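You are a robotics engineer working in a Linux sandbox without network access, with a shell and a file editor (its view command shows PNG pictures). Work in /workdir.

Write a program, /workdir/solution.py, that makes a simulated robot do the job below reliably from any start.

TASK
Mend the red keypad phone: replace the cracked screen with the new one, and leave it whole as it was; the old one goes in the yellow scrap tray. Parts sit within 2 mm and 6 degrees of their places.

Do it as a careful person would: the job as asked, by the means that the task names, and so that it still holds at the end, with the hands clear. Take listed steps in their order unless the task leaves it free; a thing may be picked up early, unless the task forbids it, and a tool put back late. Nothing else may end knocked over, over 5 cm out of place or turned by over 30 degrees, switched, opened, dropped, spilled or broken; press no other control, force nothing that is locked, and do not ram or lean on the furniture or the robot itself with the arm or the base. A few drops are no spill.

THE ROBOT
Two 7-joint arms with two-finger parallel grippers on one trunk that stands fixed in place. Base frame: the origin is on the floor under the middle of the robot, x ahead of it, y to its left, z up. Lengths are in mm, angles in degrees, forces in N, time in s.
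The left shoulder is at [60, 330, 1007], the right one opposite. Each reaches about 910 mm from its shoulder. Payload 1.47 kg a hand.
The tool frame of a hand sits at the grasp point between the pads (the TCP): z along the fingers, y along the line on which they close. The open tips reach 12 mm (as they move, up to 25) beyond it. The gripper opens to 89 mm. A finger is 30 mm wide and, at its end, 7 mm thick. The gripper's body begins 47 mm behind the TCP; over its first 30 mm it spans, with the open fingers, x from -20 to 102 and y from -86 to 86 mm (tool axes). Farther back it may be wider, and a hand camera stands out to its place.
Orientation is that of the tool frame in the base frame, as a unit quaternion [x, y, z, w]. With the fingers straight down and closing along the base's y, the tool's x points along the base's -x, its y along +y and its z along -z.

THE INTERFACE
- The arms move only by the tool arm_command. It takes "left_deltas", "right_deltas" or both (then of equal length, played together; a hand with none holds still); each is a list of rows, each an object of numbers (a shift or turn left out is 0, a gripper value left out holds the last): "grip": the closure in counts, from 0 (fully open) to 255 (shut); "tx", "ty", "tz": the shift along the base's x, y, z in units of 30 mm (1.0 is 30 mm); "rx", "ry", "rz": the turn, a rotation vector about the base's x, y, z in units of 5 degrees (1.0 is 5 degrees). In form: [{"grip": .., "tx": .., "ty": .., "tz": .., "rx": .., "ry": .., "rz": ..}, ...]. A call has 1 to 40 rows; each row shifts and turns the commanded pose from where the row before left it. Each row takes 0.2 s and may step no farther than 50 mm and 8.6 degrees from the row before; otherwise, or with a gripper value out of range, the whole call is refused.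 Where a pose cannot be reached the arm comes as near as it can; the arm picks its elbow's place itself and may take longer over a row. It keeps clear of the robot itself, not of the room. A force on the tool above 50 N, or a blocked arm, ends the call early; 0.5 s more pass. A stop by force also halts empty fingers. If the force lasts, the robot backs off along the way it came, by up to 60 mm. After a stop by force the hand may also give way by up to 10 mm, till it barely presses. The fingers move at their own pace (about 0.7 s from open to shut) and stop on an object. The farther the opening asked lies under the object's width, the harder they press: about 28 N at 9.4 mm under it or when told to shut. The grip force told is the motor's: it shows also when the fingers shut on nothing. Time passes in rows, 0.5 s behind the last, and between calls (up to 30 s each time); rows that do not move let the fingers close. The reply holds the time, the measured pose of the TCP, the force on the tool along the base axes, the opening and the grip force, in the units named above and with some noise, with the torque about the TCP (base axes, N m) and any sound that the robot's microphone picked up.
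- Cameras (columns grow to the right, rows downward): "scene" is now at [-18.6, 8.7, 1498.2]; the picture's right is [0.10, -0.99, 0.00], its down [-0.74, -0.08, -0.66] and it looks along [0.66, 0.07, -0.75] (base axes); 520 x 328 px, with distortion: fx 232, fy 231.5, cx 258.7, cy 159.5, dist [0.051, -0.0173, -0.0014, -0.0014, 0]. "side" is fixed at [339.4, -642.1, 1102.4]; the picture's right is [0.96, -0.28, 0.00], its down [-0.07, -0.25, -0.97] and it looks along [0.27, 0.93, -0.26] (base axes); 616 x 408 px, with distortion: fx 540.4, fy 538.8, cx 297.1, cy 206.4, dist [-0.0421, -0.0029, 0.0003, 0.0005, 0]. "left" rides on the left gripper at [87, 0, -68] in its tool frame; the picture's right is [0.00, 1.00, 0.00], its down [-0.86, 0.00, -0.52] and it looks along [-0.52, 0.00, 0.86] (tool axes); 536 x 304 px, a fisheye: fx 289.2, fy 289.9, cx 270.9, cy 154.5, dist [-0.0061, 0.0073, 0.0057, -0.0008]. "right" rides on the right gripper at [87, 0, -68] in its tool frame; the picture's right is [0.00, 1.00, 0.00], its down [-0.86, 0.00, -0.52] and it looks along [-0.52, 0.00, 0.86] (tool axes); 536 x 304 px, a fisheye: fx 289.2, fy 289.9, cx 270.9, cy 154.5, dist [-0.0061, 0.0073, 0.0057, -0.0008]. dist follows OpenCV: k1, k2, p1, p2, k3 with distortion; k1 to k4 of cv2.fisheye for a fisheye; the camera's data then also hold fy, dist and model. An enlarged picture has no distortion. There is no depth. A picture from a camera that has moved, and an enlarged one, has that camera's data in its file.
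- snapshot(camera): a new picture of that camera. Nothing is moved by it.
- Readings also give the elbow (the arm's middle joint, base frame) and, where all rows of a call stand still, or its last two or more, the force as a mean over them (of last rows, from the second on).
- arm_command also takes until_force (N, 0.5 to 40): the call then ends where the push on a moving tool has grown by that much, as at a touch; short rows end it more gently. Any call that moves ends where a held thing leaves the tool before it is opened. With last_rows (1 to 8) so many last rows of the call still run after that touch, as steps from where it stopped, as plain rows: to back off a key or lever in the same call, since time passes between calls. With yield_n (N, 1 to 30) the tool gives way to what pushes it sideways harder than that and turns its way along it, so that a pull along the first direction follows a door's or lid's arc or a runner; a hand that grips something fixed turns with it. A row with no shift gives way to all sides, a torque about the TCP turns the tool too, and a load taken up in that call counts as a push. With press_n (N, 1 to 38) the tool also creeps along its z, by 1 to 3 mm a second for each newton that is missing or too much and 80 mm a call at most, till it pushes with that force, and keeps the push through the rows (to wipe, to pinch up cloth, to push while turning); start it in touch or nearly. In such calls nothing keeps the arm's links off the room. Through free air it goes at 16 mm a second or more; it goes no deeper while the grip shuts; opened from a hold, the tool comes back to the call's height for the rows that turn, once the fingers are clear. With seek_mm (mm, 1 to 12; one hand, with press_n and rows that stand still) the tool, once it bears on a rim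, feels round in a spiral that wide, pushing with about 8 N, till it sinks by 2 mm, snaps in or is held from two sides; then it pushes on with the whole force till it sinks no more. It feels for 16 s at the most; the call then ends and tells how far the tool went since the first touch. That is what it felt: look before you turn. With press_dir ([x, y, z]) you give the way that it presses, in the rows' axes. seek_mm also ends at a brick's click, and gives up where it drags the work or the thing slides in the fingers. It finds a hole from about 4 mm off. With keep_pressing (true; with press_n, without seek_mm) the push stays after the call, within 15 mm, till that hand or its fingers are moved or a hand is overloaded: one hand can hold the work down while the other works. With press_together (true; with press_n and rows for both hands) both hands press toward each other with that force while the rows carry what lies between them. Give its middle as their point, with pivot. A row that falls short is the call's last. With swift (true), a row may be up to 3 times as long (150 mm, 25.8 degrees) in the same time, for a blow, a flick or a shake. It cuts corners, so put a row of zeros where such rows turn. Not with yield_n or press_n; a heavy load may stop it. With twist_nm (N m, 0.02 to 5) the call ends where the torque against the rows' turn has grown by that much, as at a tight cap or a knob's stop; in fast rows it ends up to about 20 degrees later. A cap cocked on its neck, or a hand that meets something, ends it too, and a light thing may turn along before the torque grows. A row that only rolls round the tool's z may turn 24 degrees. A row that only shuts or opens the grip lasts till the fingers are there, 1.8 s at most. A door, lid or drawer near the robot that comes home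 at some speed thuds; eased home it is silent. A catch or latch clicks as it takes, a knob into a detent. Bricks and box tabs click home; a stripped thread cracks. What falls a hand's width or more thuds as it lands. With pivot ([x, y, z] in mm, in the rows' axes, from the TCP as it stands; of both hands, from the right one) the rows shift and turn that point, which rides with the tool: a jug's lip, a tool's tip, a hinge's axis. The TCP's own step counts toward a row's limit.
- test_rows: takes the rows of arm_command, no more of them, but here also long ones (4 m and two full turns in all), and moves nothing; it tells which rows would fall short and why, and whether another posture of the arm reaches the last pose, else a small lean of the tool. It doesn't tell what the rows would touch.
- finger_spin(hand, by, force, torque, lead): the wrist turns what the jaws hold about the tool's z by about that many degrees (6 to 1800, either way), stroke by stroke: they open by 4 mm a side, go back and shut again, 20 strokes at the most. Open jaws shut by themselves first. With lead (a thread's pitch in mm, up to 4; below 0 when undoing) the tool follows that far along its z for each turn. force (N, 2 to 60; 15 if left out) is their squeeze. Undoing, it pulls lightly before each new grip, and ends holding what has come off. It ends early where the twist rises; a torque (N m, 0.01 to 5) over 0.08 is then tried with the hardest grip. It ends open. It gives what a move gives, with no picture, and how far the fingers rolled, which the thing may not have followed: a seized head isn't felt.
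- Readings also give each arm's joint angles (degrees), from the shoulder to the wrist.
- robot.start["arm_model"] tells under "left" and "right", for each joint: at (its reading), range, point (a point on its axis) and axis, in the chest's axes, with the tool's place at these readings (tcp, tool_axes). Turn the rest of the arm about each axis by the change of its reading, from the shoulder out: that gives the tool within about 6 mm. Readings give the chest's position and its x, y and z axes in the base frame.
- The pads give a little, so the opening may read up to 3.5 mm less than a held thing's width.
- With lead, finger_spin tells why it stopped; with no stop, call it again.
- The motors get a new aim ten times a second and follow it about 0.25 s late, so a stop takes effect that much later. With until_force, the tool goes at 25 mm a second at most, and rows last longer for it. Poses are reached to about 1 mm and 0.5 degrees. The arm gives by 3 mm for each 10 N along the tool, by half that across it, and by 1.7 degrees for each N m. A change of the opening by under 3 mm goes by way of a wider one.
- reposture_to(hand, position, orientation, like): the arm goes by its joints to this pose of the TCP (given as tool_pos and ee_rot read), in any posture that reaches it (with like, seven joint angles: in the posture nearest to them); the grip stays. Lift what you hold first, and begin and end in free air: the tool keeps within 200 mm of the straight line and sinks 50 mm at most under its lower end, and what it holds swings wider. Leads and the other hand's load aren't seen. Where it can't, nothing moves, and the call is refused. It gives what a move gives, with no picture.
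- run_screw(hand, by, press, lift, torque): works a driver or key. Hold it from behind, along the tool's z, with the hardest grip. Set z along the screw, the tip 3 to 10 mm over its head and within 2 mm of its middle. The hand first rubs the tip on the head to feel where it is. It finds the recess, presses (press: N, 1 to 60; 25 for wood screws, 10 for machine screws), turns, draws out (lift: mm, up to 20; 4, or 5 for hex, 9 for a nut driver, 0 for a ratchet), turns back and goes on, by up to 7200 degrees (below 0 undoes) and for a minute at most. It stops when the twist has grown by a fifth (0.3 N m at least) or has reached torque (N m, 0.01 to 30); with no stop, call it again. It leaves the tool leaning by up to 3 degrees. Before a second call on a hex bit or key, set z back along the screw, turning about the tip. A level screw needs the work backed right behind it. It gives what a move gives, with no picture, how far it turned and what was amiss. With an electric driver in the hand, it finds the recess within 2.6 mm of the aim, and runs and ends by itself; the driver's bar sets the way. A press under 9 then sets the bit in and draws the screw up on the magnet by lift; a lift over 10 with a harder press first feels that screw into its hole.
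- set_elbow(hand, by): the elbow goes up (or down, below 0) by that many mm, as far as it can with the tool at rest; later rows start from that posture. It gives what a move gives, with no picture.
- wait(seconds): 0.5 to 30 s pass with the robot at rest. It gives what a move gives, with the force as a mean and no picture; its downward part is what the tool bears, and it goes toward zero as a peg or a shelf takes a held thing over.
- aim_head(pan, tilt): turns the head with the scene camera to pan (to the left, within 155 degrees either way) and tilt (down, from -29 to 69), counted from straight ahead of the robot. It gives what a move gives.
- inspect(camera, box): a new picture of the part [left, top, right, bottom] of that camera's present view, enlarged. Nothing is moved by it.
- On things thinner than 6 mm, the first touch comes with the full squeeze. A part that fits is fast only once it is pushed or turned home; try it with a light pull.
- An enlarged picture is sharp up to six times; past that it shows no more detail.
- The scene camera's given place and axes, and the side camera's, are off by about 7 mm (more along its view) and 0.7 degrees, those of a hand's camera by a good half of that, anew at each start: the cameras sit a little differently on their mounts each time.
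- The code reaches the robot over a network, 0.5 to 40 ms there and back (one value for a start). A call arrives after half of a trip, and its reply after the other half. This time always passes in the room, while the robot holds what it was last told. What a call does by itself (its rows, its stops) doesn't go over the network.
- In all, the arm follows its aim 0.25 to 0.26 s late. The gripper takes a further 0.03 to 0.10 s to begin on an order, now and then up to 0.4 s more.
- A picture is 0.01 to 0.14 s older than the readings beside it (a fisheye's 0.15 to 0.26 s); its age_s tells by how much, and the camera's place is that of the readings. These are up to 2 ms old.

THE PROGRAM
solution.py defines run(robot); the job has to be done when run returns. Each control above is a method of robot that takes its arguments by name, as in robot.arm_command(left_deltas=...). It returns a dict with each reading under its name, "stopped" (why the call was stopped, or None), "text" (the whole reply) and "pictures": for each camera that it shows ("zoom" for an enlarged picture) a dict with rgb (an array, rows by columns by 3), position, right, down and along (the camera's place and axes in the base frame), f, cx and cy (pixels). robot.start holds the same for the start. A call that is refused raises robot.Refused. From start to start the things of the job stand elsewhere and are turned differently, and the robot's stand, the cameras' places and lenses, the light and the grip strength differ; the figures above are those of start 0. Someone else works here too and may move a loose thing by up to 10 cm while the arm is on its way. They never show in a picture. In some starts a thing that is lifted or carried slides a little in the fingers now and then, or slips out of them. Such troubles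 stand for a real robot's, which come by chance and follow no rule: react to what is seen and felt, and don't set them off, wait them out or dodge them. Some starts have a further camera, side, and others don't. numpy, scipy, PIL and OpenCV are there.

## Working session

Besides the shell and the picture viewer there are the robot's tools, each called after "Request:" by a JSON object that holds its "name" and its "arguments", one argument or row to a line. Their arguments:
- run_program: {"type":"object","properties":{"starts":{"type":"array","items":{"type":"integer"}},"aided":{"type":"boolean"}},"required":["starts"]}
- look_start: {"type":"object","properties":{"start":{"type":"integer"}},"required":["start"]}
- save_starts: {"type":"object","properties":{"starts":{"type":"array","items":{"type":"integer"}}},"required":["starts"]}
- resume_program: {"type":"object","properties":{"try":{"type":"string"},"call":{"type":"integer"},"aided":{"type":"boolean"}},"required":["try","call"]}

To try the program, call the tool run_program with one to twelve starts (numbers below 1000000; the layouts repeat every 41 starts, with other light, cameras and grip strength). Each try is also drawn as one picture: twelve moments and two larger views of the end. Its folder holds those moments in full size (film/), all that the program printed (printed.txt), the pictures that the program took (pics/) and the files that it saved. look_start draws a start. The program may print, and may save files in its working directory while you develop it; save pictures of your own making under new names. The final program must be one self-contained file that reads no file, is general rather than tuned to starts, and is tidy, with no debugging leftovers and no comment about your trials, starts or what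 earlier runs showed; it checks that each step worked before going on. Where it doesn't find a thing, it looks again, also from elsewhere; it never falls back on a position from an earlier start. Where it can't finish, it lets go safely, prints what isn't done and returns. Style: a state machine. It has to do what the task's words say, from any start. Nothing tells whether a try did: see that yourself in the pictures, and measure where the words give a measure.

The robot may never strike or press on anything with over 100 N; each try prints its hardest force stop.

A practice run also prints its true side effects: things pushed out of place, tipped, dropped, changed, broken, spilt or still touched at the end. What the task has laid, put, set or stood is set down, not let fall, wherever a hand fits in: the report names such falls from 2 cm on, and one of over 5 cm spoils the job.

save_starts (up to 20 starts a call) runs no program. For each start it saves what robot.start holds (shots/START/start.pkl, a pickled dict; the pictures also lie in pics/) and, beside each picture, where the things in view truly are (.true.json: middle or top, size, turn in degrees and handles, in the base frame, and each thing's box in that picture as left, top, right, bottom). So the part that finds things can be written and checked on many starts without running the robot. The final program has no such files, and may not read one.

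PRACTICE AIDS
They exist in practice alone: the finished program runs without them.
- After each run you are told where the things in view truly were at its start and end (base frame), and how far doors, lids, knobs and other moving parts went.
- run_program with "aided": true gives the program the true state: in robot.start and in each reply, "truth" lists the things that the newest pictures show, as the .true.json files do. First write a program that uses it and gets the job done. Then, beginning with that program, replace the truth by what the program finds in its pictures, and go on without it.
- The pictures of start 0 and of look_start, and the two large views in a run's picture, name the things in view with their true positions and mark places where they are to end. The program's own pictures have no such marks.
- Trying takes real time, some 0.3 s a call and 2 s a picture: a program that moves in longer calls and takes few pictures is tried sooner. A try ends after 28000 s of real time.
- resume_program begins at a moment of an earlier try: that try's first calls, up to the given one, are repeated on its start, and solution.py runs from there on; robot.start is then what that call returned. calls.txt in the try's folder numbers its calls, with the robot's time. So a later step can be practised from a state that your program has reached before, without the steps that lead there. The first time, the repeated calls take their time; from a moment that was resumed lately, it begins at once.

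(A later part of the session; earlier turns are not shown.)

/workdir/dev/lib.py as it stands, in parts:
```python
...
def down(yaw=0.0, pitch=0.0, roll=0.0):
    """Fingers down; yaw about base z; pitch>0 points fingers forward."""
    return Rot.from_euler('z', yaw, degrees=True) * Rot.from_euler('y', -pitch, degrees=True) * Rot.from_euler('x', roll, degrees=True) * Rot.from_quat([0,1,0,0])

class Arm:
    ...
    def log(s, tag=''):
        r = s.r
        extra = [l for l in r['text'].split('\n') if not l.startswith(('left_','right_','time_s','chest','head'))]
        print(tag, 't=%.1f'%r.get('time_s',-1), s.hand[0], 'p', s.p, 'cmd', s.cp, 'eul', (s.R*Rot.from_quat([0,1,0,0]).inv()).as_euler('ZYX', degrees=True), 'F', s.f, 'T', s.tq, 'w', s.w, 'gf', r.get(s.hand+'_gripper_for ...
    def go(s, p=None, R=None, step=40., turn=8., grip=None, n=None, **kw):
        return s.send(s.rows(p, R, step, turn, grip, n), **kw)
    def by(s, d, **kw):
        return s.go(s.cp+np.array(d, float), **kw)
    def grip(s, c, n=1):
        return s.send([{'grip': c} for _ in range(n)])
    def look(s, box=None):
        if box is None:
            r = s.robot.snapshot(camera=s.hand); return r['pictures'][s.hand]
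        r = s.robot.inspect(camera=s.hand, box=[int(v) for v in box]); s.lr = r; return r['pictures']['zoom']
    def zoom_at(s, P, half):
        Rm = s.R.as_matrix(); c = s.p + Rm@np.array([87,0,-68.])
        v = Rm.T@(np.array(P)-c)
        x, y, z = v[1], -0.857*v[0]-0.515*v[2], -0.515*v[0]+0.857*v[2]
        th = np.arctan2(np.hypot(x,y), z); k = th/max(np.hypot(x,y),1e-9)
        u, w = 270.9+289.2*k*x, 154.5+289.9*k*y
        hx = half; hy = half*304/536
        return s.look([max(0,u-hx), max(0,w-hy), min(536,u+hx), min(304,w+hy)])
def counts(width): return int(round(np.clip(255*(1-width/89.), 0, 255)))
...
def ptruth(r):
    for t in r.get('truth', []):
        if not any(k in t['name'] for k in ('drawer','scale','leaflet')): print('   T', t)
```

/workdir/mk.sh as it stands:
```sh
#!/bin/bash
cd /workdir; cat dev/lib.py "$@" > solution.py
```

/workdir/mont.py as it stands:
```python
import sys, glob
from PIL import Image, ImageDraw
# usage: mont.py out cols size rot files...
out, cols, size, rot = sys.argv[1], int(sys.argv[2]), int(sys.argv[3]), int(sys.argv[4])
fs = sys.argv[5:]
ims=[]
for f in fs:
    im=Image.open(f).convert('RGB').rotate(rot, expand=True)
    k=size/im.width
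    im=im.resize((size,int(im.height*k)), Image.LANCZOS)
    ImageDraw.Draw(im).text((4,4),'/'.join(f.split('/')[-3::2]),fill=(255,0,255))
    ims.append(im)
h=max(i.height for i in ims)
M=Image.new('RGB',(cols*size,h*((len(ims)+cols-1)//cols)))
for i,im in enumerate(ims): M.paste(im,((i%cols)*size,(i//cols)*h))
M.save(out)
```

```bash
cd /workdir; python3 - <<'EOF'
import re
s=open('dev/lib.py').read()
s=s.replace("extra = [l for l in r['text'].split('\\n') if not l.startswith(('left_','right_','time_s','chest','head'))]",
"extra = [l[:150] for l in r['text'].split('\\n') if not l.startswith(('left_','right_','time_s','chest','head','left joints allow','right joints allow'))]")
s=s.replace("r['stopped'] or '', extra or '')","extra or '')")
s+='''
def reach(w): return float(np.interp(w,[0,19,32.6,43.9,54,64.7,74.7,89],[24.6,25.2,24.7,23.6,22.3,20.1,17.4,12.2]))
'''
open('dev/lib.py','w').write(s)
EOF
cat > dev/e1.py <<'EOF'
def run(robot):
    L = Arm(robot,'left')
    P = np.array([700,160,0.])
    L.go(P+[0,0,830], down(0,0), grip=counts(76))
    L.zoom_at(P+[0,0,770], 130)
    L.go(P+[0,0,784], step=10)
    L.look()
    L.grip(counts(50),2)
    for i in range(10):
        L.by([0,0,1.5])
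    L.by([0,0,30], step=5)
    r=robot.inspect(camera='side', box=[300,200,460,330]); ptruth(r)
    L.look()
    L.by([0,130,0])
    r=robot.inspect(camera='side', box=[320,230,420,300]); ptruth(r)
    L.zoom_at(P+[0,0,770], 100); ptruth(L.lr)
EOF
./mk.sh dev/e1.py
```

```text
(no output)
```

Request:
{"name": "run_program", "arguments": {
  "starts": [0],
  "aided": true
}}

```text
start 0: the program ran to its end; ended at 18 s after 21 calls; force stops 0; side effects: mend cover is still touched; picture: runs/006_start0/film.png
truly, at the start (base frame, mm): new screen middle [560.0, -54.0, 749.0], turned -73.0 degrees; red front shell middle [700.0, 160.0, 760.0], turned -90.0 degrees; red battery cover middle [700.0, 160.0, 768.0], turned -90.0 degrees; yellow scrap tray top [681.0, 33.0, 744.0], turned 88.0 degrees; kitchen scale middle [600.0, -250.0, 787.0], turned -90.0 degrees; kitchen scale tare button middle [514.0, -305.0, 797.0], slid to -0.0 (shut 0.0, open 2.0); yellow scrap tray middle [681.0, 33.0, 752.0], turned 88.0 degrees
truly, at the end (base frame, mm): new screen middle [560.0, -54.0, 749.0], turned -73.0 degrees; small white battery middle [686.0, 160.0, 772.0], turned -90.0 degrees; red front shell middle [700.0, 160.0, 760.0], turned -90.0 degrees; black inner frame middle [700.0, 160.0, 765.0], turned -90.0 degrees; red battery cover middle [699.0, 289.0, 813.0], turned -90.0 degrees; yellow scrap tray top [681.0, 33.0, 744.0], turned 88.0 degrees; yellow scrap tray middle [681.0, 33.0, 752.0], turned 88.0 degrees; phone leaflet middle [985.0, 157.0, 873.0], turned -80.0 degrees; kitchen scale middle [600.0, -250.0, 787.0], turned -90.0 degrees; kitchen scale tare button middle [514.0, -305.0, 797.0], slid to -0.0 (shut 0.0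, open 2.0)
truly, parts that move: kitchen scale tare button slides from 0 (shut) to 2 (open) mm: -0 at the start, -0 to -0 on the way, -0 at the end
, 'centre': [700.0, 160.0, 813.0], 'size': [59.0, 125.0, 19.0], 'yaw': -90.0, 'tilt': 0, 'foot_top_z': [804.0, 822.0]}
   T {'name': 'yellow scrap tray', 'top': [681.0, 33.0, 744.0], 'size': [100.0, 100.0], 'yaw': 88.0}
   T {'name': 'yellow scrap tray', 'centre': [681.0, 33.0, 752.0], 'size': [110.0, 110.0, 25.0], 'yaw': 88.0, 'tilt': 0, 'foot_top_z': [740.0, 765.0]}
 t=17.7 l p [698.3 289.3 828.4] cmd [700. 290. 829.] eul [0. 0. 0.] F [-1.   0.7 -0.1] T [ 0.01 -0.02  0.  ] w 58.6 gf 22.3 
   T {'name': 'new screen', 'centre': [560.0, -54.0, 749.0], 'size': [36.0, 44.0, 5.0], 'yaw': -73.0, 'tilt': 17, 'foot_top_z': [740.0, 758.0]}
   T {'name': 'small white battery', 'centre': [686.0, 160.0, 772.0], 'size': [34.0, 52.0, 6.0], 'yaw': -90.0, 'tilt': 0, 'foot_top_z': [769.0, 775.0]}
   T {'name': 'red front shell', 'centre': [700.0, 160.0, 760.0], 'size': [54.0, 120.0, 11.0], 'yaw': -90.0, 'tilt': 0, 'foot_top_z': [754.0, 765.0]}
   T {'name': 'black inner frame', 'centre': [700.0, 160.0, 765.0], 'size': [54.0, 120.0, 16.0], 'yaw': -90.0, 'tilt': 0, 'foot_top_z': [757.0, 773.0]}
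   T {'name': 'red battery cover', 'centre': [699.0, 289.0, 813.0], 'size': [59.0, 125.0, 19.0], 'yaw': -90.0, 'tilt': 0, 'foot_top_z': [804.0, 822.0]}
   T {'name': 'yellow scrap tray', 'top': [681.0, 33.0, 744.0], 'size': [100.0, 100.0], 'yaw': 88.0}
   T {'name': 'yellow scrap tray', 'centre': [681.0, 33.0, 752.0], 'size': [110.0, 110.0, 25.0], 'yaw': 88.0, 'tilt': 0, 'foot_top_z': [740.0, 765.0]}
   T {'name': 'new screen', 'centre': [560.0, -54.0, 749.0], 'size': [36.0, 44.0, 5.0], 'yaw': -73.0, 'tilt': 17, 'foot_top_z': [740.0, 758.0]}
   T {'name': 'small white battery', 'centre': [686.0, 160.0, 772.0], 'size': [34.0, 52.0, 6.0], 'yaw': -90.0, 'tilt': 0, 'foot_top_z': [769.0, 775.0]}
   T {'name': 'red front shell', 'centre': [700.0, 160.0, 760.0], 'size': [54.0, 120.0, 11.0], 'yaw': -90.0, 'tilt': 0, 'foot_top_z': [754.0, 765.0]}
   T {'name': 'black inner frame', 'centre': [700.0, 160.0, 765.0], 'size': [54.0, 120.0, 16.0], 'yaw': -90.0, 'tilt': 0, 'foot_top_z': [757.0, 773.0]}
   T {'name': 'red battery cover', 'centre': [699.0, 289.0, 813.0], 'size': [59.0, 125.0, 19.0], 'yaw': -90.0, 'tilt': 0, 'foot_top_z': [804.0, 822.0]}
   T {'name': 'yellow scrap tray', 'top': [681.0, 33.0, 744.0], 'size': [100.0, 100.0], 'yaw': 88.0}
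   T {'name': 'yellow scrap tray', 'centre': [681.0, 33.0, 752.0], 'size': [110.0, 110.0, 25.0], 'yaw': 88.0, 'tilt': 0, 'foot_top_z': [740.0, 765.0]}
```

```bash
cd /workdir; cat runs/006_start0/printed.txt | cut -c1-260 | head -18; python3 mont.py pics/m.png 3 536 0 $(ls runs/006_start0/pics/*.png | grep -v 000_)
```

```text
 t=3.3 l p [698.4 160.8 829.4] cmd [700. 160. 830.] eul [0. 0. 0.] F [-0.1  0.3  0.1] T [ 0.    0.   -0.02] w 76.0 gf 0.0 
 t=4.9 l p [699.1 159.2 783. ] cmd [700. 160. 784.] eul [0.   0.11 0.  ] F [-0.6 -0.5  0.5] T [-0.02  0.03  0.  ] w 76.0 gf 0.1 
 t=6.8 l p [699.1 159.8 783.4] cmd [700. 160. 784.] eul [-0.    0.11 -0.11] F [-1.3 -0.6  2. ] T [-0.02  0.02  0.04] w 58.6 gf 22.9 
 t=7.5 l p [699.1 159.8 783.4] cmd [700.  160.  785.5] eul [ 0.    0.   -0.11] F [ 2.2  0.  -1.4] T [-0.03 -0.05  0.01] w 58.6 gf 22.7 
 t=8.2 l p [699.1 159.8 783.4] cmd [700. 160. 787.] eul [-0.    0.11 -0.11] F [ 2.6 -0.8 -6.2] T [-0.08 -0.06  0.04] w 58.6 gf 22.6 
 t=8.9 l p [699.7 159.9 788.7] cmd [700.  160.  788.5] eul [0. 0. 0.] F [ 0.   0.4 -0.7] T [-0.03  0.01 -0.01] w 58.6 gf 23.0 ['heard: pop']
 t=9.6 l p [699.7 159.5 789.7] cmd [700. 160. 790.] eul [0.   0.11 0.  ] F [-0.1  0.4 -0.2] T [-0.01  0.02  0.03] w 58.6 gf 22.4 
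 t=10.3 l p [699.5 159.6 791.1] cmd [700.  160.  791.5] eul [0.   0.11 0.  ] F [-0.7 -0.2 -0.3] T [ 0.01 -0.02 -0.01] w 58.6 gf 22.8 
 t=11.0 l p [699.7 159.7 792.6] cmd [700. 160. 793.] eul [0. 0. 0.] F [-0.8 -0.2  0.1] T [-0.02  0.02 -0.03] w 58.6 gf 22.2 
 t=11.8 l p [699.7 159.6 794.5] cmd [700.  160.  794.5] eul [0.   0.11 0.  ] F [-0.4  0.1 -0.5] T [0.01 0.04 0.  ] w 58.6 gf 22.6 
 t=12.5 l p [698.5 159.3 796.4] cmd [700. 160. 796.] eul [0.   0.11 0.  ] F [-0.1  0.1  0.4] T [ 0.03  0.01 -0.02] w 58.6 gf 21.8 
 t=13.2 l p [698.7 160.2 797.3] cmd [700.  160.  797.5] eul [0.   0.11 0.  ] F [-1.3  1.  -0.2] T [ 0.   -0.01  0.02] w 58.6 gf 22.7 
 t=13.9 l p [698.6 160.7 799.2] cmd [700. 160. 799.] eul [0.   0.11 0.  ] F [-1.   0.4 -0.5] T [-0.02  0.    0.02] w 58.6 gf 22.3 
 t=15.6 l p [699.1 159.8 828.1] cmd [700. 160. 829.] eul [0.   0.11 0.  ] F [-0.5 -1.1 -0.4] T [ 0.01 -0.03 -0.01] w 58.6 gf 22.8 
   T {'name': 'new screen', 'centre': [560.0, -54.0, 749.0], 'size': [36.0, 44.0, 5.0], 'yaw': -73.0, 'tilt': 17, 'foot_top_z': [740.0, 758.0]}
   T {'name': 'small white battery', 'centre': [686.0, 160.0, 772.0], 'size': [34.0, 52.0, 6.0], 'yaw': -90.0, 'tilt': 0, 'foot_top_z': [769.0, 775.0]}
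   T {'name': 'red front shell', 'centre': [700.0, 160.0, 760.0], 'size': [54.0, 120.0, 11.0], 'yaw': -90.0, 'tilt': 0, 'foot_top_z': [754.0, 765.0]}
   T {'name': 'black inner frame', 'centre': [700.0, 160.0, 765.0], 'size': [54.0, 120.0, 16.0], 'yaw': -90.0, 'tilt': 0, 'foot_top_z': [757.0, 773.0]}
```

View /workdir/pics/m.png

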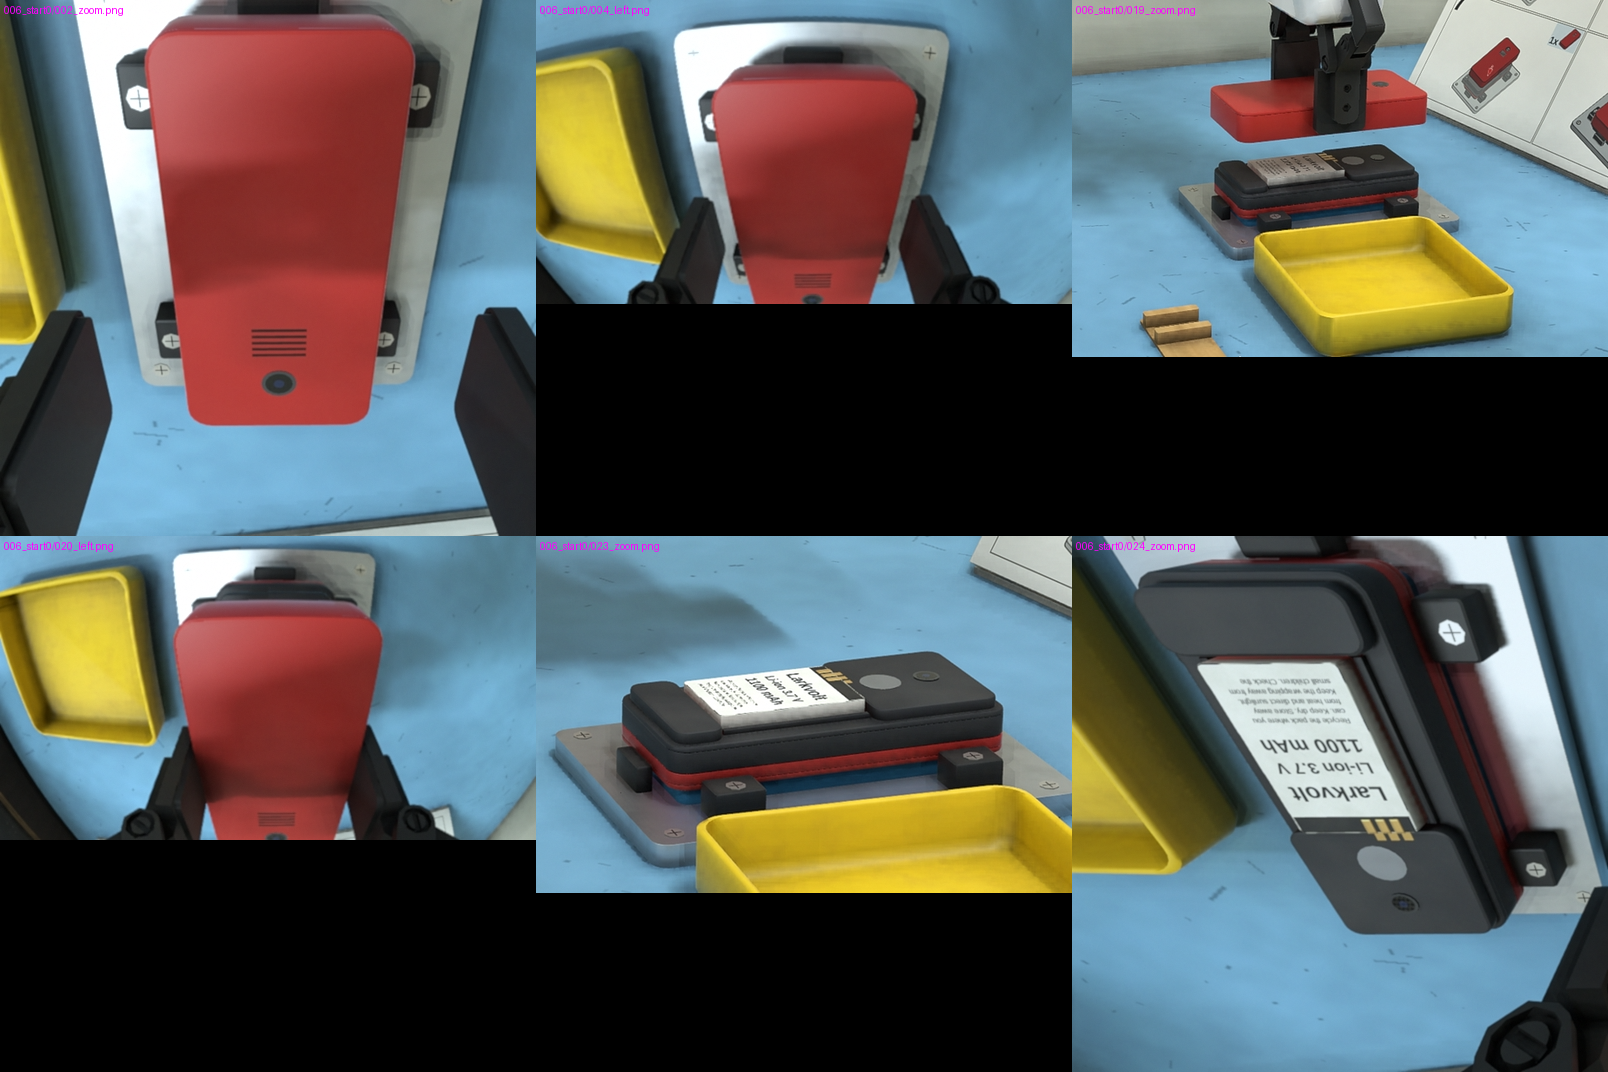

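```bash
cd /workdir; cat >> dev/lib.py <<'EOF'
def fine(L, p, R=None, tol=0.25, n=4, log=True):
    p=np.array(p,float)
    for i in range(n):
        e = p - L.p
        if np.abs(e).max()<tol: break
        L.go(L.cp+e, log=log)
SHOW=('screen','battery','frame','board','cover','shell')
def ptruth(r):
    for t in r.get('truth', []):
        if any(k in t['name'] for k in SHOW) and 'centre' in t: print('   T', t['name'], t['centre'], t['size'], t['yaw'], t['tilt'], t['foot_top_z'])
def side(robot, box):
    r=robot.inspect(camera='side', box=box); ptruth(r); return r
EOF
cat > dev/e1.py <<'EOF'
def run(robot):
    L = Arm(robot,'left')
    P = np.array([700,160,0.])
    L.go(P+[0,0,830], down(0,0), grip=counts(76))
    L.go(P+[0,0,784], step=10)
    L.grip(counts(48),1)
    L.by([0,0,8], step=2)
    L.by([0,0,30], step=10)
    L.go(P+[0,130,820])
    L.go(P+[0,130,770], step=15)
    L.by([0,0,-15], step=1.5, until_force=3)
    L.grip(counts(72),1)
    L.go(P+[0,130,830], step=20)
    L.go(P+[-14,0,830], grip=counts(46))
    L.zoom_at(P+[0,0,770], 110)
    L.go(P+[-14,0,800], step=10)
    fine(L, P+[-14,0,800], n=6, tol=0.1)
    L.go(L.cp+[0,0,-12], step=1, until_force=3)
    side(robot,[320,215,420,295])
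    L.by([0,0,2.0])
    L.grip(counts(24),1)
    side(robot,[320,215,420,295])
    for i in range(4): L.by([0,0,1.5])
    L.by([0,0,20], step=5)
    side(robot,[320,200,420,295])
    L.look([170,100,370,300])
EOF
./mk.sh dev/e1.py
```

```text
(no output)
```

Request:
{"name": "run_program", "arguments": {
  "starts": [0],
  "aided": true
}}

```text
start 0: the program ran to its end; ended at 30 s after 31 calls; force stops 0; side effects: mend cell is still touched; picture: runs/007_start0/film.png
truly, at the start (base frame, mm): new screen middle [560.0, -54.0, 749.0], turned -73.0 degrees; red front shell middle [700.0, 160.0, 760.0], turned -90.0 degrees; red battery cover middle [700.0, 160.0, 768.0], turned -90.0 degrees; yellow scrap tray top [681.0, 33.0, 744.0], turned 88.0 degrees; kitchen scale middle [600.0, -250.0, 787.0], turned -90.0 degrees; kitchen scale tare button middle [514.0, -305.0, 797.0], slid to -0.0 (shut 0.0, open 2.0); yellow scrap tray middle [681.0, 33.0, 752.0], turned 88.0 degrees
truly, at the end (base frame, mm): new screen middle [560.0, -54.0, 749.0], turned -73.0 degrees; small white battery middle [685.0, 160.0, 798.0], turned -90.0 degrees; red front shell middle [700.0, 160.0, 760.0], turned -90.0 degrees; black inner frame middle [700.0, 160.0, 765.0], turned -90.0 degrees; red battery cover middle [701.0, 290.0, 749.0], turned -90.0 degrees; yellow scrap tray top [681.0, 33.0, 744.0], turned 88.0 degrees; yellow scrap tray middle [681.0, 33.0, 752.0], turned 88.0 degrees; phone leaflet middle [985.0, 157.0, 873.0], turned -80.0 degrees; kitchen scale middle [600.0, -250.0, 787.0], turned -90.0 degrees; kitchen scale tare button middle [514.0, -305.0, 797.0], slid to -0.0 (shut 0.0, open 2.0)
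truly, parts that move: kitchen scale tare button slides from 0 (shut) to 2 (open) mm: -0 at the start, -0 to -0 on the way, -0 at the end
l p [686.9 160.  792.6] cmd [686.9 160.  792.6] eul [0.   0.11 0.  ] F [-0.3  0.5  0.1] T [0.04 0.04 0.02] w 46.0 gf 0.6 ["stopped in row 11 (left hand): the force on the tool changed by as much as was asked; the commanded pose now lies on the row's line, as far along as t"]
   T new screen [560.0, -54.0, 749.0] [36.0, 44.0, 5.0] -73.0 17 [740.0, 758.0]
   T small white battery [686.0, 160.0, 772.0] [34.0, 52.0, 6.0] -90.0 0 [769.0, 775.0]
   T red front shell [700.0, 160.0, 760.0] [54.0, 120.0, 11.0] -90.0 0 [754.0, 765.0]
   T black inner frame [700.0, 160.0, 765.0] [54.0, 120.0, 16.0] -90.0 0 [757.0, 773.0]
   T red battery cover [701.0, 290.0, 749.0] [59.0, 125.0, 19.0] -90.0 0 [740.0, 759.0]
 t=24.7 l p [686.8 160.  794.5] cmd [686.9 160.  794.6] eul [0. 0. 0.] F [ 0.8 -0.8 -0.1] T [0.05 0.03 0.01] w 46.0 gf 0.0 
 t=25.8 l p [686.9 159.9 795.8] cmd [686.9 160.  794.6] eul [ 0.    0.   -0.11] F [0.1 0.6 2.3] T [ 0.01 -0.05  0.04] w 34.0 gf 25.1 
   T new screen [560.0, -54.0, 749.0] [36.0, 44.0, 5.0] -73.0 17 [740.0, 758.0]
   T small white battery [686.0, 160.0, 772.0] [34.0, 52.0, 6.0] -90.0 0 [769.0, 775.0]
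   T red front shell [700.0, 160.0, 760.0] [54.0, 120.0, 11.0] -90.0 0 [754.0, 766.0]
   T black inner frame [700.0, 160.0, 765.0] [54.0, 120.0, 16.0] -90.0 0 [757.0, 773.0]
   T red battery cover [701.0, 290.0, 749.0] [59.0, 125.0, 19.0] -90.0 0 [740.0, 759.0]
 t=26.7 l p [686.6 160.  796.3] cmd [686.9 160.  796.1] eul [0.   0.11 0.  ] F [-0.9 -0.2 -0.3] T [-0.02 -0.03  0.01] w 34.0 gf 25.6 
 t=27.4 l p [687.  160.  797.5] cmd [686.9 160.  797.6] eul [ 0.    0.   -0.11] F [-0.2 -0.2 -0.3] T [-0.02 -0.04 -0.01] w 34.0 gf 25.2 
 t=28.2 l p [686.8 159.9 799.6] cmd [686.9 160.  799.1] eul [ 0.    0.   -0.11] F [ 0.3 -0.6  0.3] T [0.03 0.02 0.04] w 34.0 gf 25.3 
 t=28.9 l p [686.7 160.  800.8] cmd [686.9 160.  800.6] eul [ 0.    0.   -0.11] F [ 0.4 -0.4  0.2] T [ 0.    0.01 -0.03] w 34.0 gf 25.4 
 t=30.2 l p [685.8 160.  821.5] cmd [686.9 160.  820.6] eul [ 0.    0.   -0.11] F [ 0.5  0.  -0.2] T [0.02 0.04 0.03] w 34.0 gf 25.7 
   T new screen [560.0, -54.0, 749.0] [36.0, 44.0, 5.0] -73.0 17 [740.0, 758.0]
   T small white battery [685.0, 160.0, 798.0] [34.0, 52.0, 6.0] -90.0 0 [795.0, 801.0]
   T red front shell [700.0, 160.0, 760.0] [54.0, 120.0, 11.0] -90.0 0 [754.0, 766.0]
   T black inner frame [700.0, 160.0, 765.0] [54.0, 120.0, 16.0] -90.0 0 [757.0, 773.0]
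   T red battery cover [701.0, 290.0, 749.0] [59.0, 125.0, 19.0] -90.0 0 [740.0, 759.0]
```

```bash
cd /workdir; cat runs/007_start0/printed.txt | grep -v '   T' | cut -c1-200; python3 mont.py pics/m.png 3 536 0 $(ls runs/007_start0/pics/*.png | grep -v 000_)
```

```text
 t=2.6 l p [699.5 160.6 829.6] cmd [700. 160. 830.] eul [0. 0. 0.] F [0.3 0.3 0.9] T [ 0.    0.03 -0.02] w 76.0 gf 0.0 
 t=4.1 l p [699.1 160.  782.4] cmd [700. 160. 784.] eul [0.   0.11 0.  ] F [ 0.5 -0.1  0.3] T [-0.01 -0.02 -0.01] w 76.0 gf 0.1 
 t=5.0 l p [699.1 159.9 782.7] cmd [700. 160. 784.] eul [0. 0. 0.] F [-0.6  0.1  0.1] T [-0.03  0.   -0.02] w 59.1 gf 27.8 
 t=6.3 l p [699.8 160.1 792.7] cmd [700. 160. 792.] eul [0. 0. 0.] F [0.7 0.7 0.4] T [0.   0.03 0.01] w 59.1 gf 27.3 ['heard: pop']
 t=7.4 l p [699.5 160.7 821.6] cmd [700. 160. 822.] eul [0.   0.11 0.  ] F [-0.5  0.1  0. ] T [-0.02  0.02 -0.02] w 59.1 gf 27.7 
 t=8.9 l p [700.3 292.3 821.3] cmd [700. 290. 820.] eul [0. 0. 0.] F [ 0.7  0.  -0.8] T [-0.02  0.01 -0.02] w 59.1 gf 27.3 
 t=10.2 l p [698.9 290.7 770. ] cmd [700. 290. 770.] eul [0.   0.11 0.  ] F [ 0.5 -0.4  0.7] T [0.   0.01 0.  ] w 59.1 gf 27.8 
 t=12.2 l p [700.2 289.7 763.8] cmd [700.2 289.7 763.8] eul [0. 0. 0.] F [-0.3  0.2  0.9] T [-0.03  0.    0.  ] w 59.1 gf 28.0 ["stopped in row 7 (left hand): the force on the tool changed by as much 
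 t=13.1 l p [698.9 289.6 764. ] cmd [700.2 289.7 763.8] eul [0. 0. 0.] F [-0.5  0.5 -0.7] T [-0.03  0.01  0.02] w 72.0 gf 0.1 
 t=14.4 l p [698.7 291.1 830.6] cmd [700. 290. 830.] eul [0.   0.11 0.  ] F [-0.5 -0.3 -0.8] T [ 0.    0.   -0.02] w 72.0 gf 0.0 
 t=15.9 l p [684.3 159.6 831.5] cmd [686. 160. 830.] eul [0. 0. 0.] F [-0.1 -0.2  0. ] T [ 0.03 -0.01 -0.01] w 46.0 gf 0.1 
 t=17.0 l p [685.  160.3 800.9] cmd [686. 160. 800.] eul [0.   0.11 0.  ] F [-0.2  0.1  0.5] T [-0.02 -0.02  0.02] w 46.0 gf 0.1 
 t=17.8 l p [686.2 160.2 799.6] cmd [687.  159.7 799.1] eul [0.   0.11 0.  ] F [ 0.5 -0.3  0.6] T [-0.02 -0.01  0.01] w 46.0 gf 0.0 
 t=18.5 l p [686.2 160.2 799.7] cmd [686.8 159.5 799.5] eul [0. 0. 0.] F [ 0.1 -0.3  0. ] T [-0.04  0.03  0.  ] w 46.0 gf 0.1 
 t=19.2 l p [686.2 160.2 799.7] cmd [686.6 159.3 799.8] eul [0. 0. 0.] F [-0.8 -1.2 -0.1] T [-0.02 -0.01  0.02] w 46.0 gf 0.0 
 t=19.9 l p [685.  159.2 800.6] cmd [686.4 159.1 800.1] eul [0. 0. 0.] F [ 0.2 -0.3 -0.2] T [0. 0. 0.] w 46.0 gf 0.0 
 t=20.6 l p [686.2 160.6 799.4] cmd [687.4 159.9 799.5] eul [0.   0.11 0.  ] F [ 1.   0.  -0.6] T [0.03 0.02 0.01] w 46.0 gf 0.1 
 t=21.3 l p [686.2 159.3 800.8] cmd [687.2 159.3 800.1] eul [0. 0. 0.] F [ 0.7 -0.9  0.6] T [0.03 0.01 0.01] w 46.0 gf 0.1 
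 t=24.0 l p [686.9 160.  792.6] cmd [686.9 160.  792.6] eul [0.   0.11 0.  ] F [-0.3  0.5  0.1] T [0.04 0.04 0.02] w 46.0 gf 0.6 ["stopped in row 11 (left hand): the force on the tool changed by as mu
 t=24.7 l p [686.8 160.  794.5] cmd [686.9 160.  794.6] eul [0. 0. 0.] F [ 0.8 -0.8 -0.1] T [0.05 0.03 0.01] w 46.0 gf 0.0 
 t=25.8 l p [686.9 159.9 795.8] cmd [686.9 160.  794.6] eul [ 0.    0.   -0.11] F [0.1 0.6 2.3] T [ 0.01 -0.05  0.04] w 34.0 gf 25.1 
 t=26.7 l p [686.6 160.  796.3] cmd [686.9 160.  796.1] eul [0.   0.11 0.  ] F [-0.9 -0.2 -0.3] T [-0.02 -0.03  0.01] w 34.0 gf 25.6 
 t=27.4 l p [687.  160.  797.5] cmd [686.9 160.  797.6] eul [ 0.    0.   -0.11] F [-0.2 -0.2 -0.3] T [-0.02 -0.04 -0.01] w 34.0 gf 25.2 
 t=28.2 l p [686.8 159.9 799.6] cmd [686.9 160.  799.1] eul [ 0.    0.   -0.11] F [ 0.3 -0.6  0.3] T [0.03 0.02 0.04] w 34.0 gf 25.3 
 t=28.9 l p [686.7 160.  800.8] cmd [686.9 160.  800.6] eul [ 0.    0.   -0.11] F [ 0.4 -0.4  0.2] T [ 0.    0.01 -0.03] w 34.0 gf 25.4 
 t=30.2 l p [685.8 160.  821.5] cmd [686.9 160.  820.6] eul [ 0.    0.   -0.11] F [ 0.5  0.  -0.2] T [0.02 0.04 0.03] w 34.0 gf 25.7 
```

View /workdir/pics/m.png

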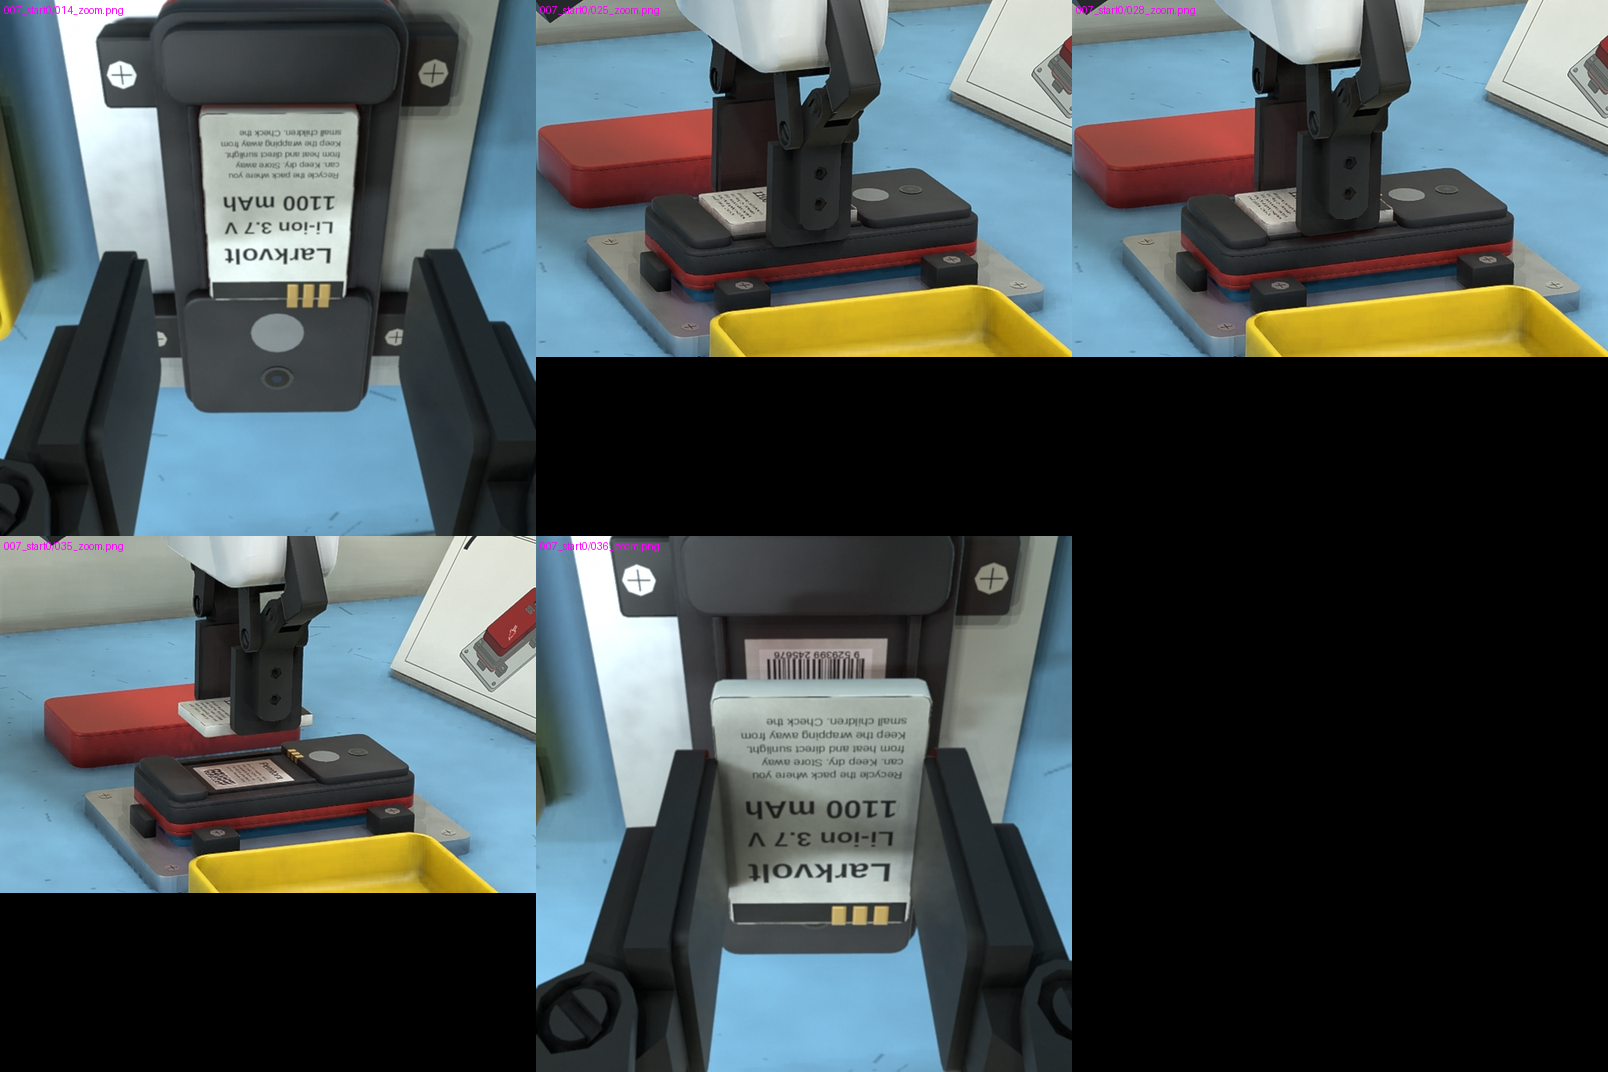

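```bash
cd /workdir; cat > dev/e1.py <<'EOF'
def run(robot):
    L = Arm(robot,'left')
    P = np.array([700,160,0.])
    L.go(P+[-130,130,820])
    L.go(P+[-130,130,773], step=15)
    L.by([0,0,-15], step=1.5, until_force=3)
    L.grip(counts(44),1)
    L.go(P+[-130,130,830], step=20)
    L.go(P+[0,0,830], grip=counts(68))
    L.zoom_at(P+[0,0,770], 110)
    L.go(P+[0,0,785], step=10)
    L.grip(counts(44),1)
    side(robot,[320,215,420,295])
    for i in range(6): L.by([0,0,1.5])
    L.by([0,0,25], step=5)
    side(robot,[320,200,420,295])
    L.look()
    L.go(P+[0,225,830])
    L.go(P+[0,225,775], step=15)
    L.by([0,0,-15], step=1.5, until_force=3)
    L.grip(counts(68),1)
    L.go(P+[0,225,830], step=20)
    L.go(P+[0,0,830], grip=counts(68))
    L.zoom_at(P+[0,0,765], 110)
    side(robot,[325,230,415,295])
EOF
./mk.sh dev/e1.py
```

```text
(no output)
```

Request:
{"name": "resume_program", "arguments": {
  "try": "007_start0",
  "call": 29,
  "aided": true
}}

```text
start 0: the program ran to its end; ended at 64 s after 27 calls; force stops 0; side effects: none; picture: runs/008_start0/film.png
truly, at the start (base frame, mm): new screen middle [560.0, -54.0, 749.0], turned -73.0 degrees; red front shell middle [700.0, 160.0, 760.0], turned -90.0 degrees; red battery cover middle [700.0, 160.0, 768.0], turned -90.0 degrees; yellow scrap tray top [681.0, 33.0, 744.0], turned 88.0 degrees; kitchen scale middle [600.0, -250.0, 787.0], turned -90.0 degrees; kitchen scale tare button middle [514.0, -305.0, 797.0], slid to -0.0 (shut 0.0, open 2.0); yellow scrap tray middle [681.0, 33.0, 752.0], turned 88.0 degrees
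truly, at the end (base frame, mm): new screen middle [560.0, -54.0, 749.0], turned -73.0 degrees; green keypad board middle [700.0, 160.0, 764.0], turned -90.0 degrees; small white battery middle [569.0, 290.0, 743.0], turned -90.0 degrees; red front shell middle [700.0, 160.0, 760.0], turned -90.0 degrees; black inner frame middle [702.0, 335.0, 757.0], turned -92.0 degrees; red battery cover middle [701.0, 289.0, 749.0], turned -90.0 degrees; cracked screen middle [723.0, 160.0, 759.0], turned -90.0 degrees; yellow scrap tray top [681.0, 33.0, 744.0], turned 88.0 degrees; yellow scrap tray middle [681.0, 33.0, 752.0], turned 88.0 degrees; phone leaflet middle [985.0, 157.0, 873.0], turned -80.0 degrees; kitchen scale middle [600.0, -250.0, 787.0], turned -90.0 degrees; kitchen scale tare button middle [514.0, -305.0, 797.0], slid to -0.0 (shut 0.0, open 2.0)
truly, parts that move: kitchen scale tare button slides from 0 (shut) to 2 (open) mm: -0 at the start, -0 to -0 on the way, -0 at the end
0, 19.0] -90.0 0 [740.0, 759.0]
   T cracked screen [723.0, 160.0, 759.0] [36.0, 44.0, 5.0] -90.0 0 [756.0, 761.0]
 t=55.8 l p [702.  322.7 837.9] cmd [702.  322.7 837.9] eul [-2.63 -0.69 -0.21] F [-0.1 -0.8 -0.7] T [ 0.01  0.   -0.01] w 54.3 gf 26.3 ['the left forearm leant on something, up to 98 N', 'hardest press of base, trunk or arm so far: 73 N', 'stops so far: 1', 'stopped in row 6 (left hand): the arm was blocked; the commanded pose is now the measured one']
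 t=57.8 l p [702.9 319.  824.4] cmd [702.9 319.  824.4] eul [-3.78 -1.26 -0.07] F [0.5 0.3 0.5] T [0.   0.02 0.05] w 54.3 gf 25.7 ['the left forearm leant on something, up to 46 N', 'hardest press of base, trunk or arm so far: 73 N', 'stops so far: 2', 'stopped in row 4 (left hand): the arm was blocked (forearm on something outside); the commanded pose is now the measured one']
 t=60.4 l p [703.  319.7 809.6] cmd [702.9 319.  809.4] eul [-3.78 -1.27 -0.19] F [-0.3  0.3 -0.3] T [0.   0.05 0.  ] w 54.3 gf 26.2 ['hardest press of base, trunk or arm so far: 73 N', 'stops so far: 2']
 t=61.3 l p [702.9 319.7 809.6] cmd [702.9 319.  809.4] eul [-3.78 -1.27 -0.19] F [0.1 0.4 0.1] T [-0.03 -0.01  0.01] w 68.1 gf 0.1 ['hardest press of base, trunk or arm so far: 73 N', 'stops so far: 2']
 t=62.2 l p [702.3 326.5 811.3] cmd [702.3 326.5 811.3] eul [-3.9  -1.27 -0.19] F [ 0.5 -0.3  0.8] T [ 0.03  0.02 -0.04] w 68.4 gf 0.0 ['the left forearm leant on something, up to 21 N', 'hardest press of base, trunk or arm so far: 73 N', 'stops so far: 3', 'stopped in row 2 (left hand): the arm was blocked (forearm on something outside); the commanded pose is now the measured one']
 t=63.7 l p [699.8 162.6 830. ] cmd [700. 160. 830.] eul [-3.56 -1.26  0.04] F [0.2 1.1 0.3] T [-0.09  0.   -0.01] w 68.4 gf 0.0 ['the left forearm leant on something, up to 7 N', 'hardest press of base, trunk or arm so far: 73 N', 'stops so far: 3']
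   T new screen [560.0, -54.0, 749.0] [36.0, 44.0, 5.0] -73.0 17 [740.0, 758.0]
   T green keypad board [700.0, 160.0, 764.0] [44.0, 110.0, 5.0] -90.0 0 [762.0, 767.0]
   T small white battery [569.0, 290.0, 743.0] [34.0, 52.0, 6.0] -90.0 0 [740.0, 746.0]
   T red front shell [700.0, 160.0, 760.0] [54.0, 120.0, 11.0] -90.0 0 [754.0, 766.0]
   T black inner frame [702.0, 335.0, 757.0] [54.0, 120.0, 16.0] -92.0 23 [739.0, 775.0]
   T red battery cover [701.0, 289.0, 749.0] [59.0, 125.0, 19.0] -90.0 0 [740.0, 759.0]
   T cracked screen [723.0, 160.0, 759.0] [36.0, 44.0, 5.0] -90.0 0 [756.0, 761.0]
```

```bash
cd /workdir; cat runs/008_start0/printed.txt | grep -v '   T' | cut -c1-200; python3 mont.py pics/m.png 3 536 0 $(ls runs/008_start0/pics/*.png | grep -v 000_)
```

```text
 t=35.9 l p [571.4 290.3 820.1] cmd [570. 290. 820.] eul [ 0.    0.   -0.11] F [0.5 0.  0. ] T [-0.02 -0.01 -0.01] w 34.0 gf 25.0 
 t=37.2 l p [569.9 290.1 772.7] cmd [570. 290. 773.] eul [0. 0. 0.] F [-0.4 -0.2 -0.4] T [ 0.05  0.02 -0.03] w 34.0 gf 25.4 
 t=38.9 l p [569.9 290.1 766.7] cmd [569.9 290.1 766.7] eul [ 0.    0.   -0.11] F [0.6 0.3 0.7] T [ 0.01 -0.03 -0.01] w 34.0 gf 25.2 ["stopped in row 6 (left hand): the force on the tool changed by as
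 t=39.8 l p [569.9 290.1 766.7] cmd [569.9 290.1 766.7] eul [ 0.    0.   -0.11] F [ 0.2 -0.5  0.1] T [-0.02 -0.01  0.  ] w 43.7 gf 0.1 
 t=41.1 l p [570.5 290.1 829.4] cmd [570. 290. 830.] eul [ 0.    0.   -0.11] F [ 0.1  0.4 -0.7] T [-0.03  0.   -0.01] w 43.7 gf 0.1 
 t=43.5 l p [700.6 163.2 829.6] cmd [700. 160. 830.] eul [ 0.    0.   -0.11] F [-0.2  0.2  0.1] T [0.   0.01 0.03] w 68.0 gf 0.0 
 t=45.8 l p [700.4 160.  784.3] cmd [700. 160. 785.] eul [ 0.    0.   -0.11] F [ 0.3  0.  -0.3] T [-0.01 -0.01  0.02] w 68.0 gf 0.1 
 t=46.9 l p [700.4 159.8 784.3] cmd [700. 160. 785.] eul [ 0.    0.   -0.11] F [ 0.6  0.2 -0.7] T [-0.01  0.01 -0.02] w 54.3 gf 25.9 
 t=47.6 l p [700.4 159.8 784.3] cmd [700.  160.  786.5] eul [ 0.    0.   -0.11] F [ 1.9 -0.8 -4.3] T [-0.05 -0.07  0.  ] w 54.3 gf 25.7 
 t=48.3 l p [700.4 159.8 784.4] cmd [700. 160. 788.] eul [ 0.    0.   -0.11] F [ 2.9  0.  -6.2] T [-0.06 -0.11 -0.01] w 54.3 gf 25.9 
 t=49.2 l p [700.2 159.8 789.6] cmd [700.  160.  789.5] eul [ 0.    0.   -0.11] F [-0.5 -1.2  0.8] T [0. 0. 0.] w 54.3 gf 25.9 ['heard: pop']
 t=49.9 l p [700.4 159.6 790.5] cmd [700. 160. 791.] eul [ 0.    0.   -0.11] F [-0.2 -0.2  0. ] T [ 0.02 -0.02 -0.02] w 54.3 gf 26.0 
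 t=50.6 l p [700.3 159.7 791.4] cmd [700.  160.  792.5] eul [ 0.    0.   -0.11] F [-0.6 -0.6 -1.2] T [-0.01  0.01 -0.04] w 54.3 gf 25.6 
 t=51.3 l p [700.2 159.6 792.7] cmd [700. 160. 794.] eul [ 0.    0.   -0.11] F [0.4 0.  0.9] T [-0.02  0.   -0.01] w 54.3 gf 25.7 
 t=52.8 l p [700.5 159.9 819.5] cmd [700. 160. 819.] eul [ 0.    0.   -0.11] F [-0.2 -0.6 -0.4] T [ 0.02  0.   -0.02] w 54.3 gf 26.0 
 t=55.8 l p [702.  322.7 837.9] cmd [702.  322.7 837.9] eul [-2.63 -0.69 -0.21] F [-0.1 -0.8 -0.7] T [ 0.01  0.   -0.01] w 54.3 gf 26.3 ['the left forearm leant on something, up to 98 N', 'hardest pre
 t=57.8 l p [702.9 319.  824.4] cmd [702.9 319.  824.4] eul [-3.78 -1.26 -0.07] F [0.5 0.3 0.5] T [0.   0.02 0.05] w 54.3 gf 25.7 ['the left forearm leant on something, up to 46 N', 'hardest press of 
 t=60.4 l p [703.  319.7 809.6] cmd [702.9 319.  809.4] eul [-3.78 -1.27 -0.19] F [-0.3  0.3 -0.3] T [0.   0.05 0.  ] w 54.3 gf 26.2 ['hardest press of base, trunk or arm so far: 73 N', 'stops so far:
 t=61.3 l p [702.9 319.7 809.6] cmd [702.9 319.  809.4] eul [-3.78 -1.27 -0.19] F [0.1 0.4 0.1] T [-0.03 -0.01  0.01] w 68.1 gf 0.1 ['hardest press of base, trunk or arm so far: 73 N', 'stops so far: 
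 t=62.2 l p [702.3 326.5 811.3] cmd [702.3 326.5 811.3] eul [-3.9  -1.27 -0.19] F [ 0.5 -0.3  0.8] T [ 0.03  0.02 -0.04] w 68.4 gf 0.0 ['the left forearm leant on something, up to 21 N', 'hardest pres
 t=63.7 l p [699.8 162.6 830. ] cmd [700. 160. 830.] eul [-3.56 -1.26  0.04] F [0.2 1.1 0.3] T [-0.09  0.   -0.01] w 68.4 gf 0.0 ['the left forearm leant on something, up to 7 N', 'hardest press of ba
```

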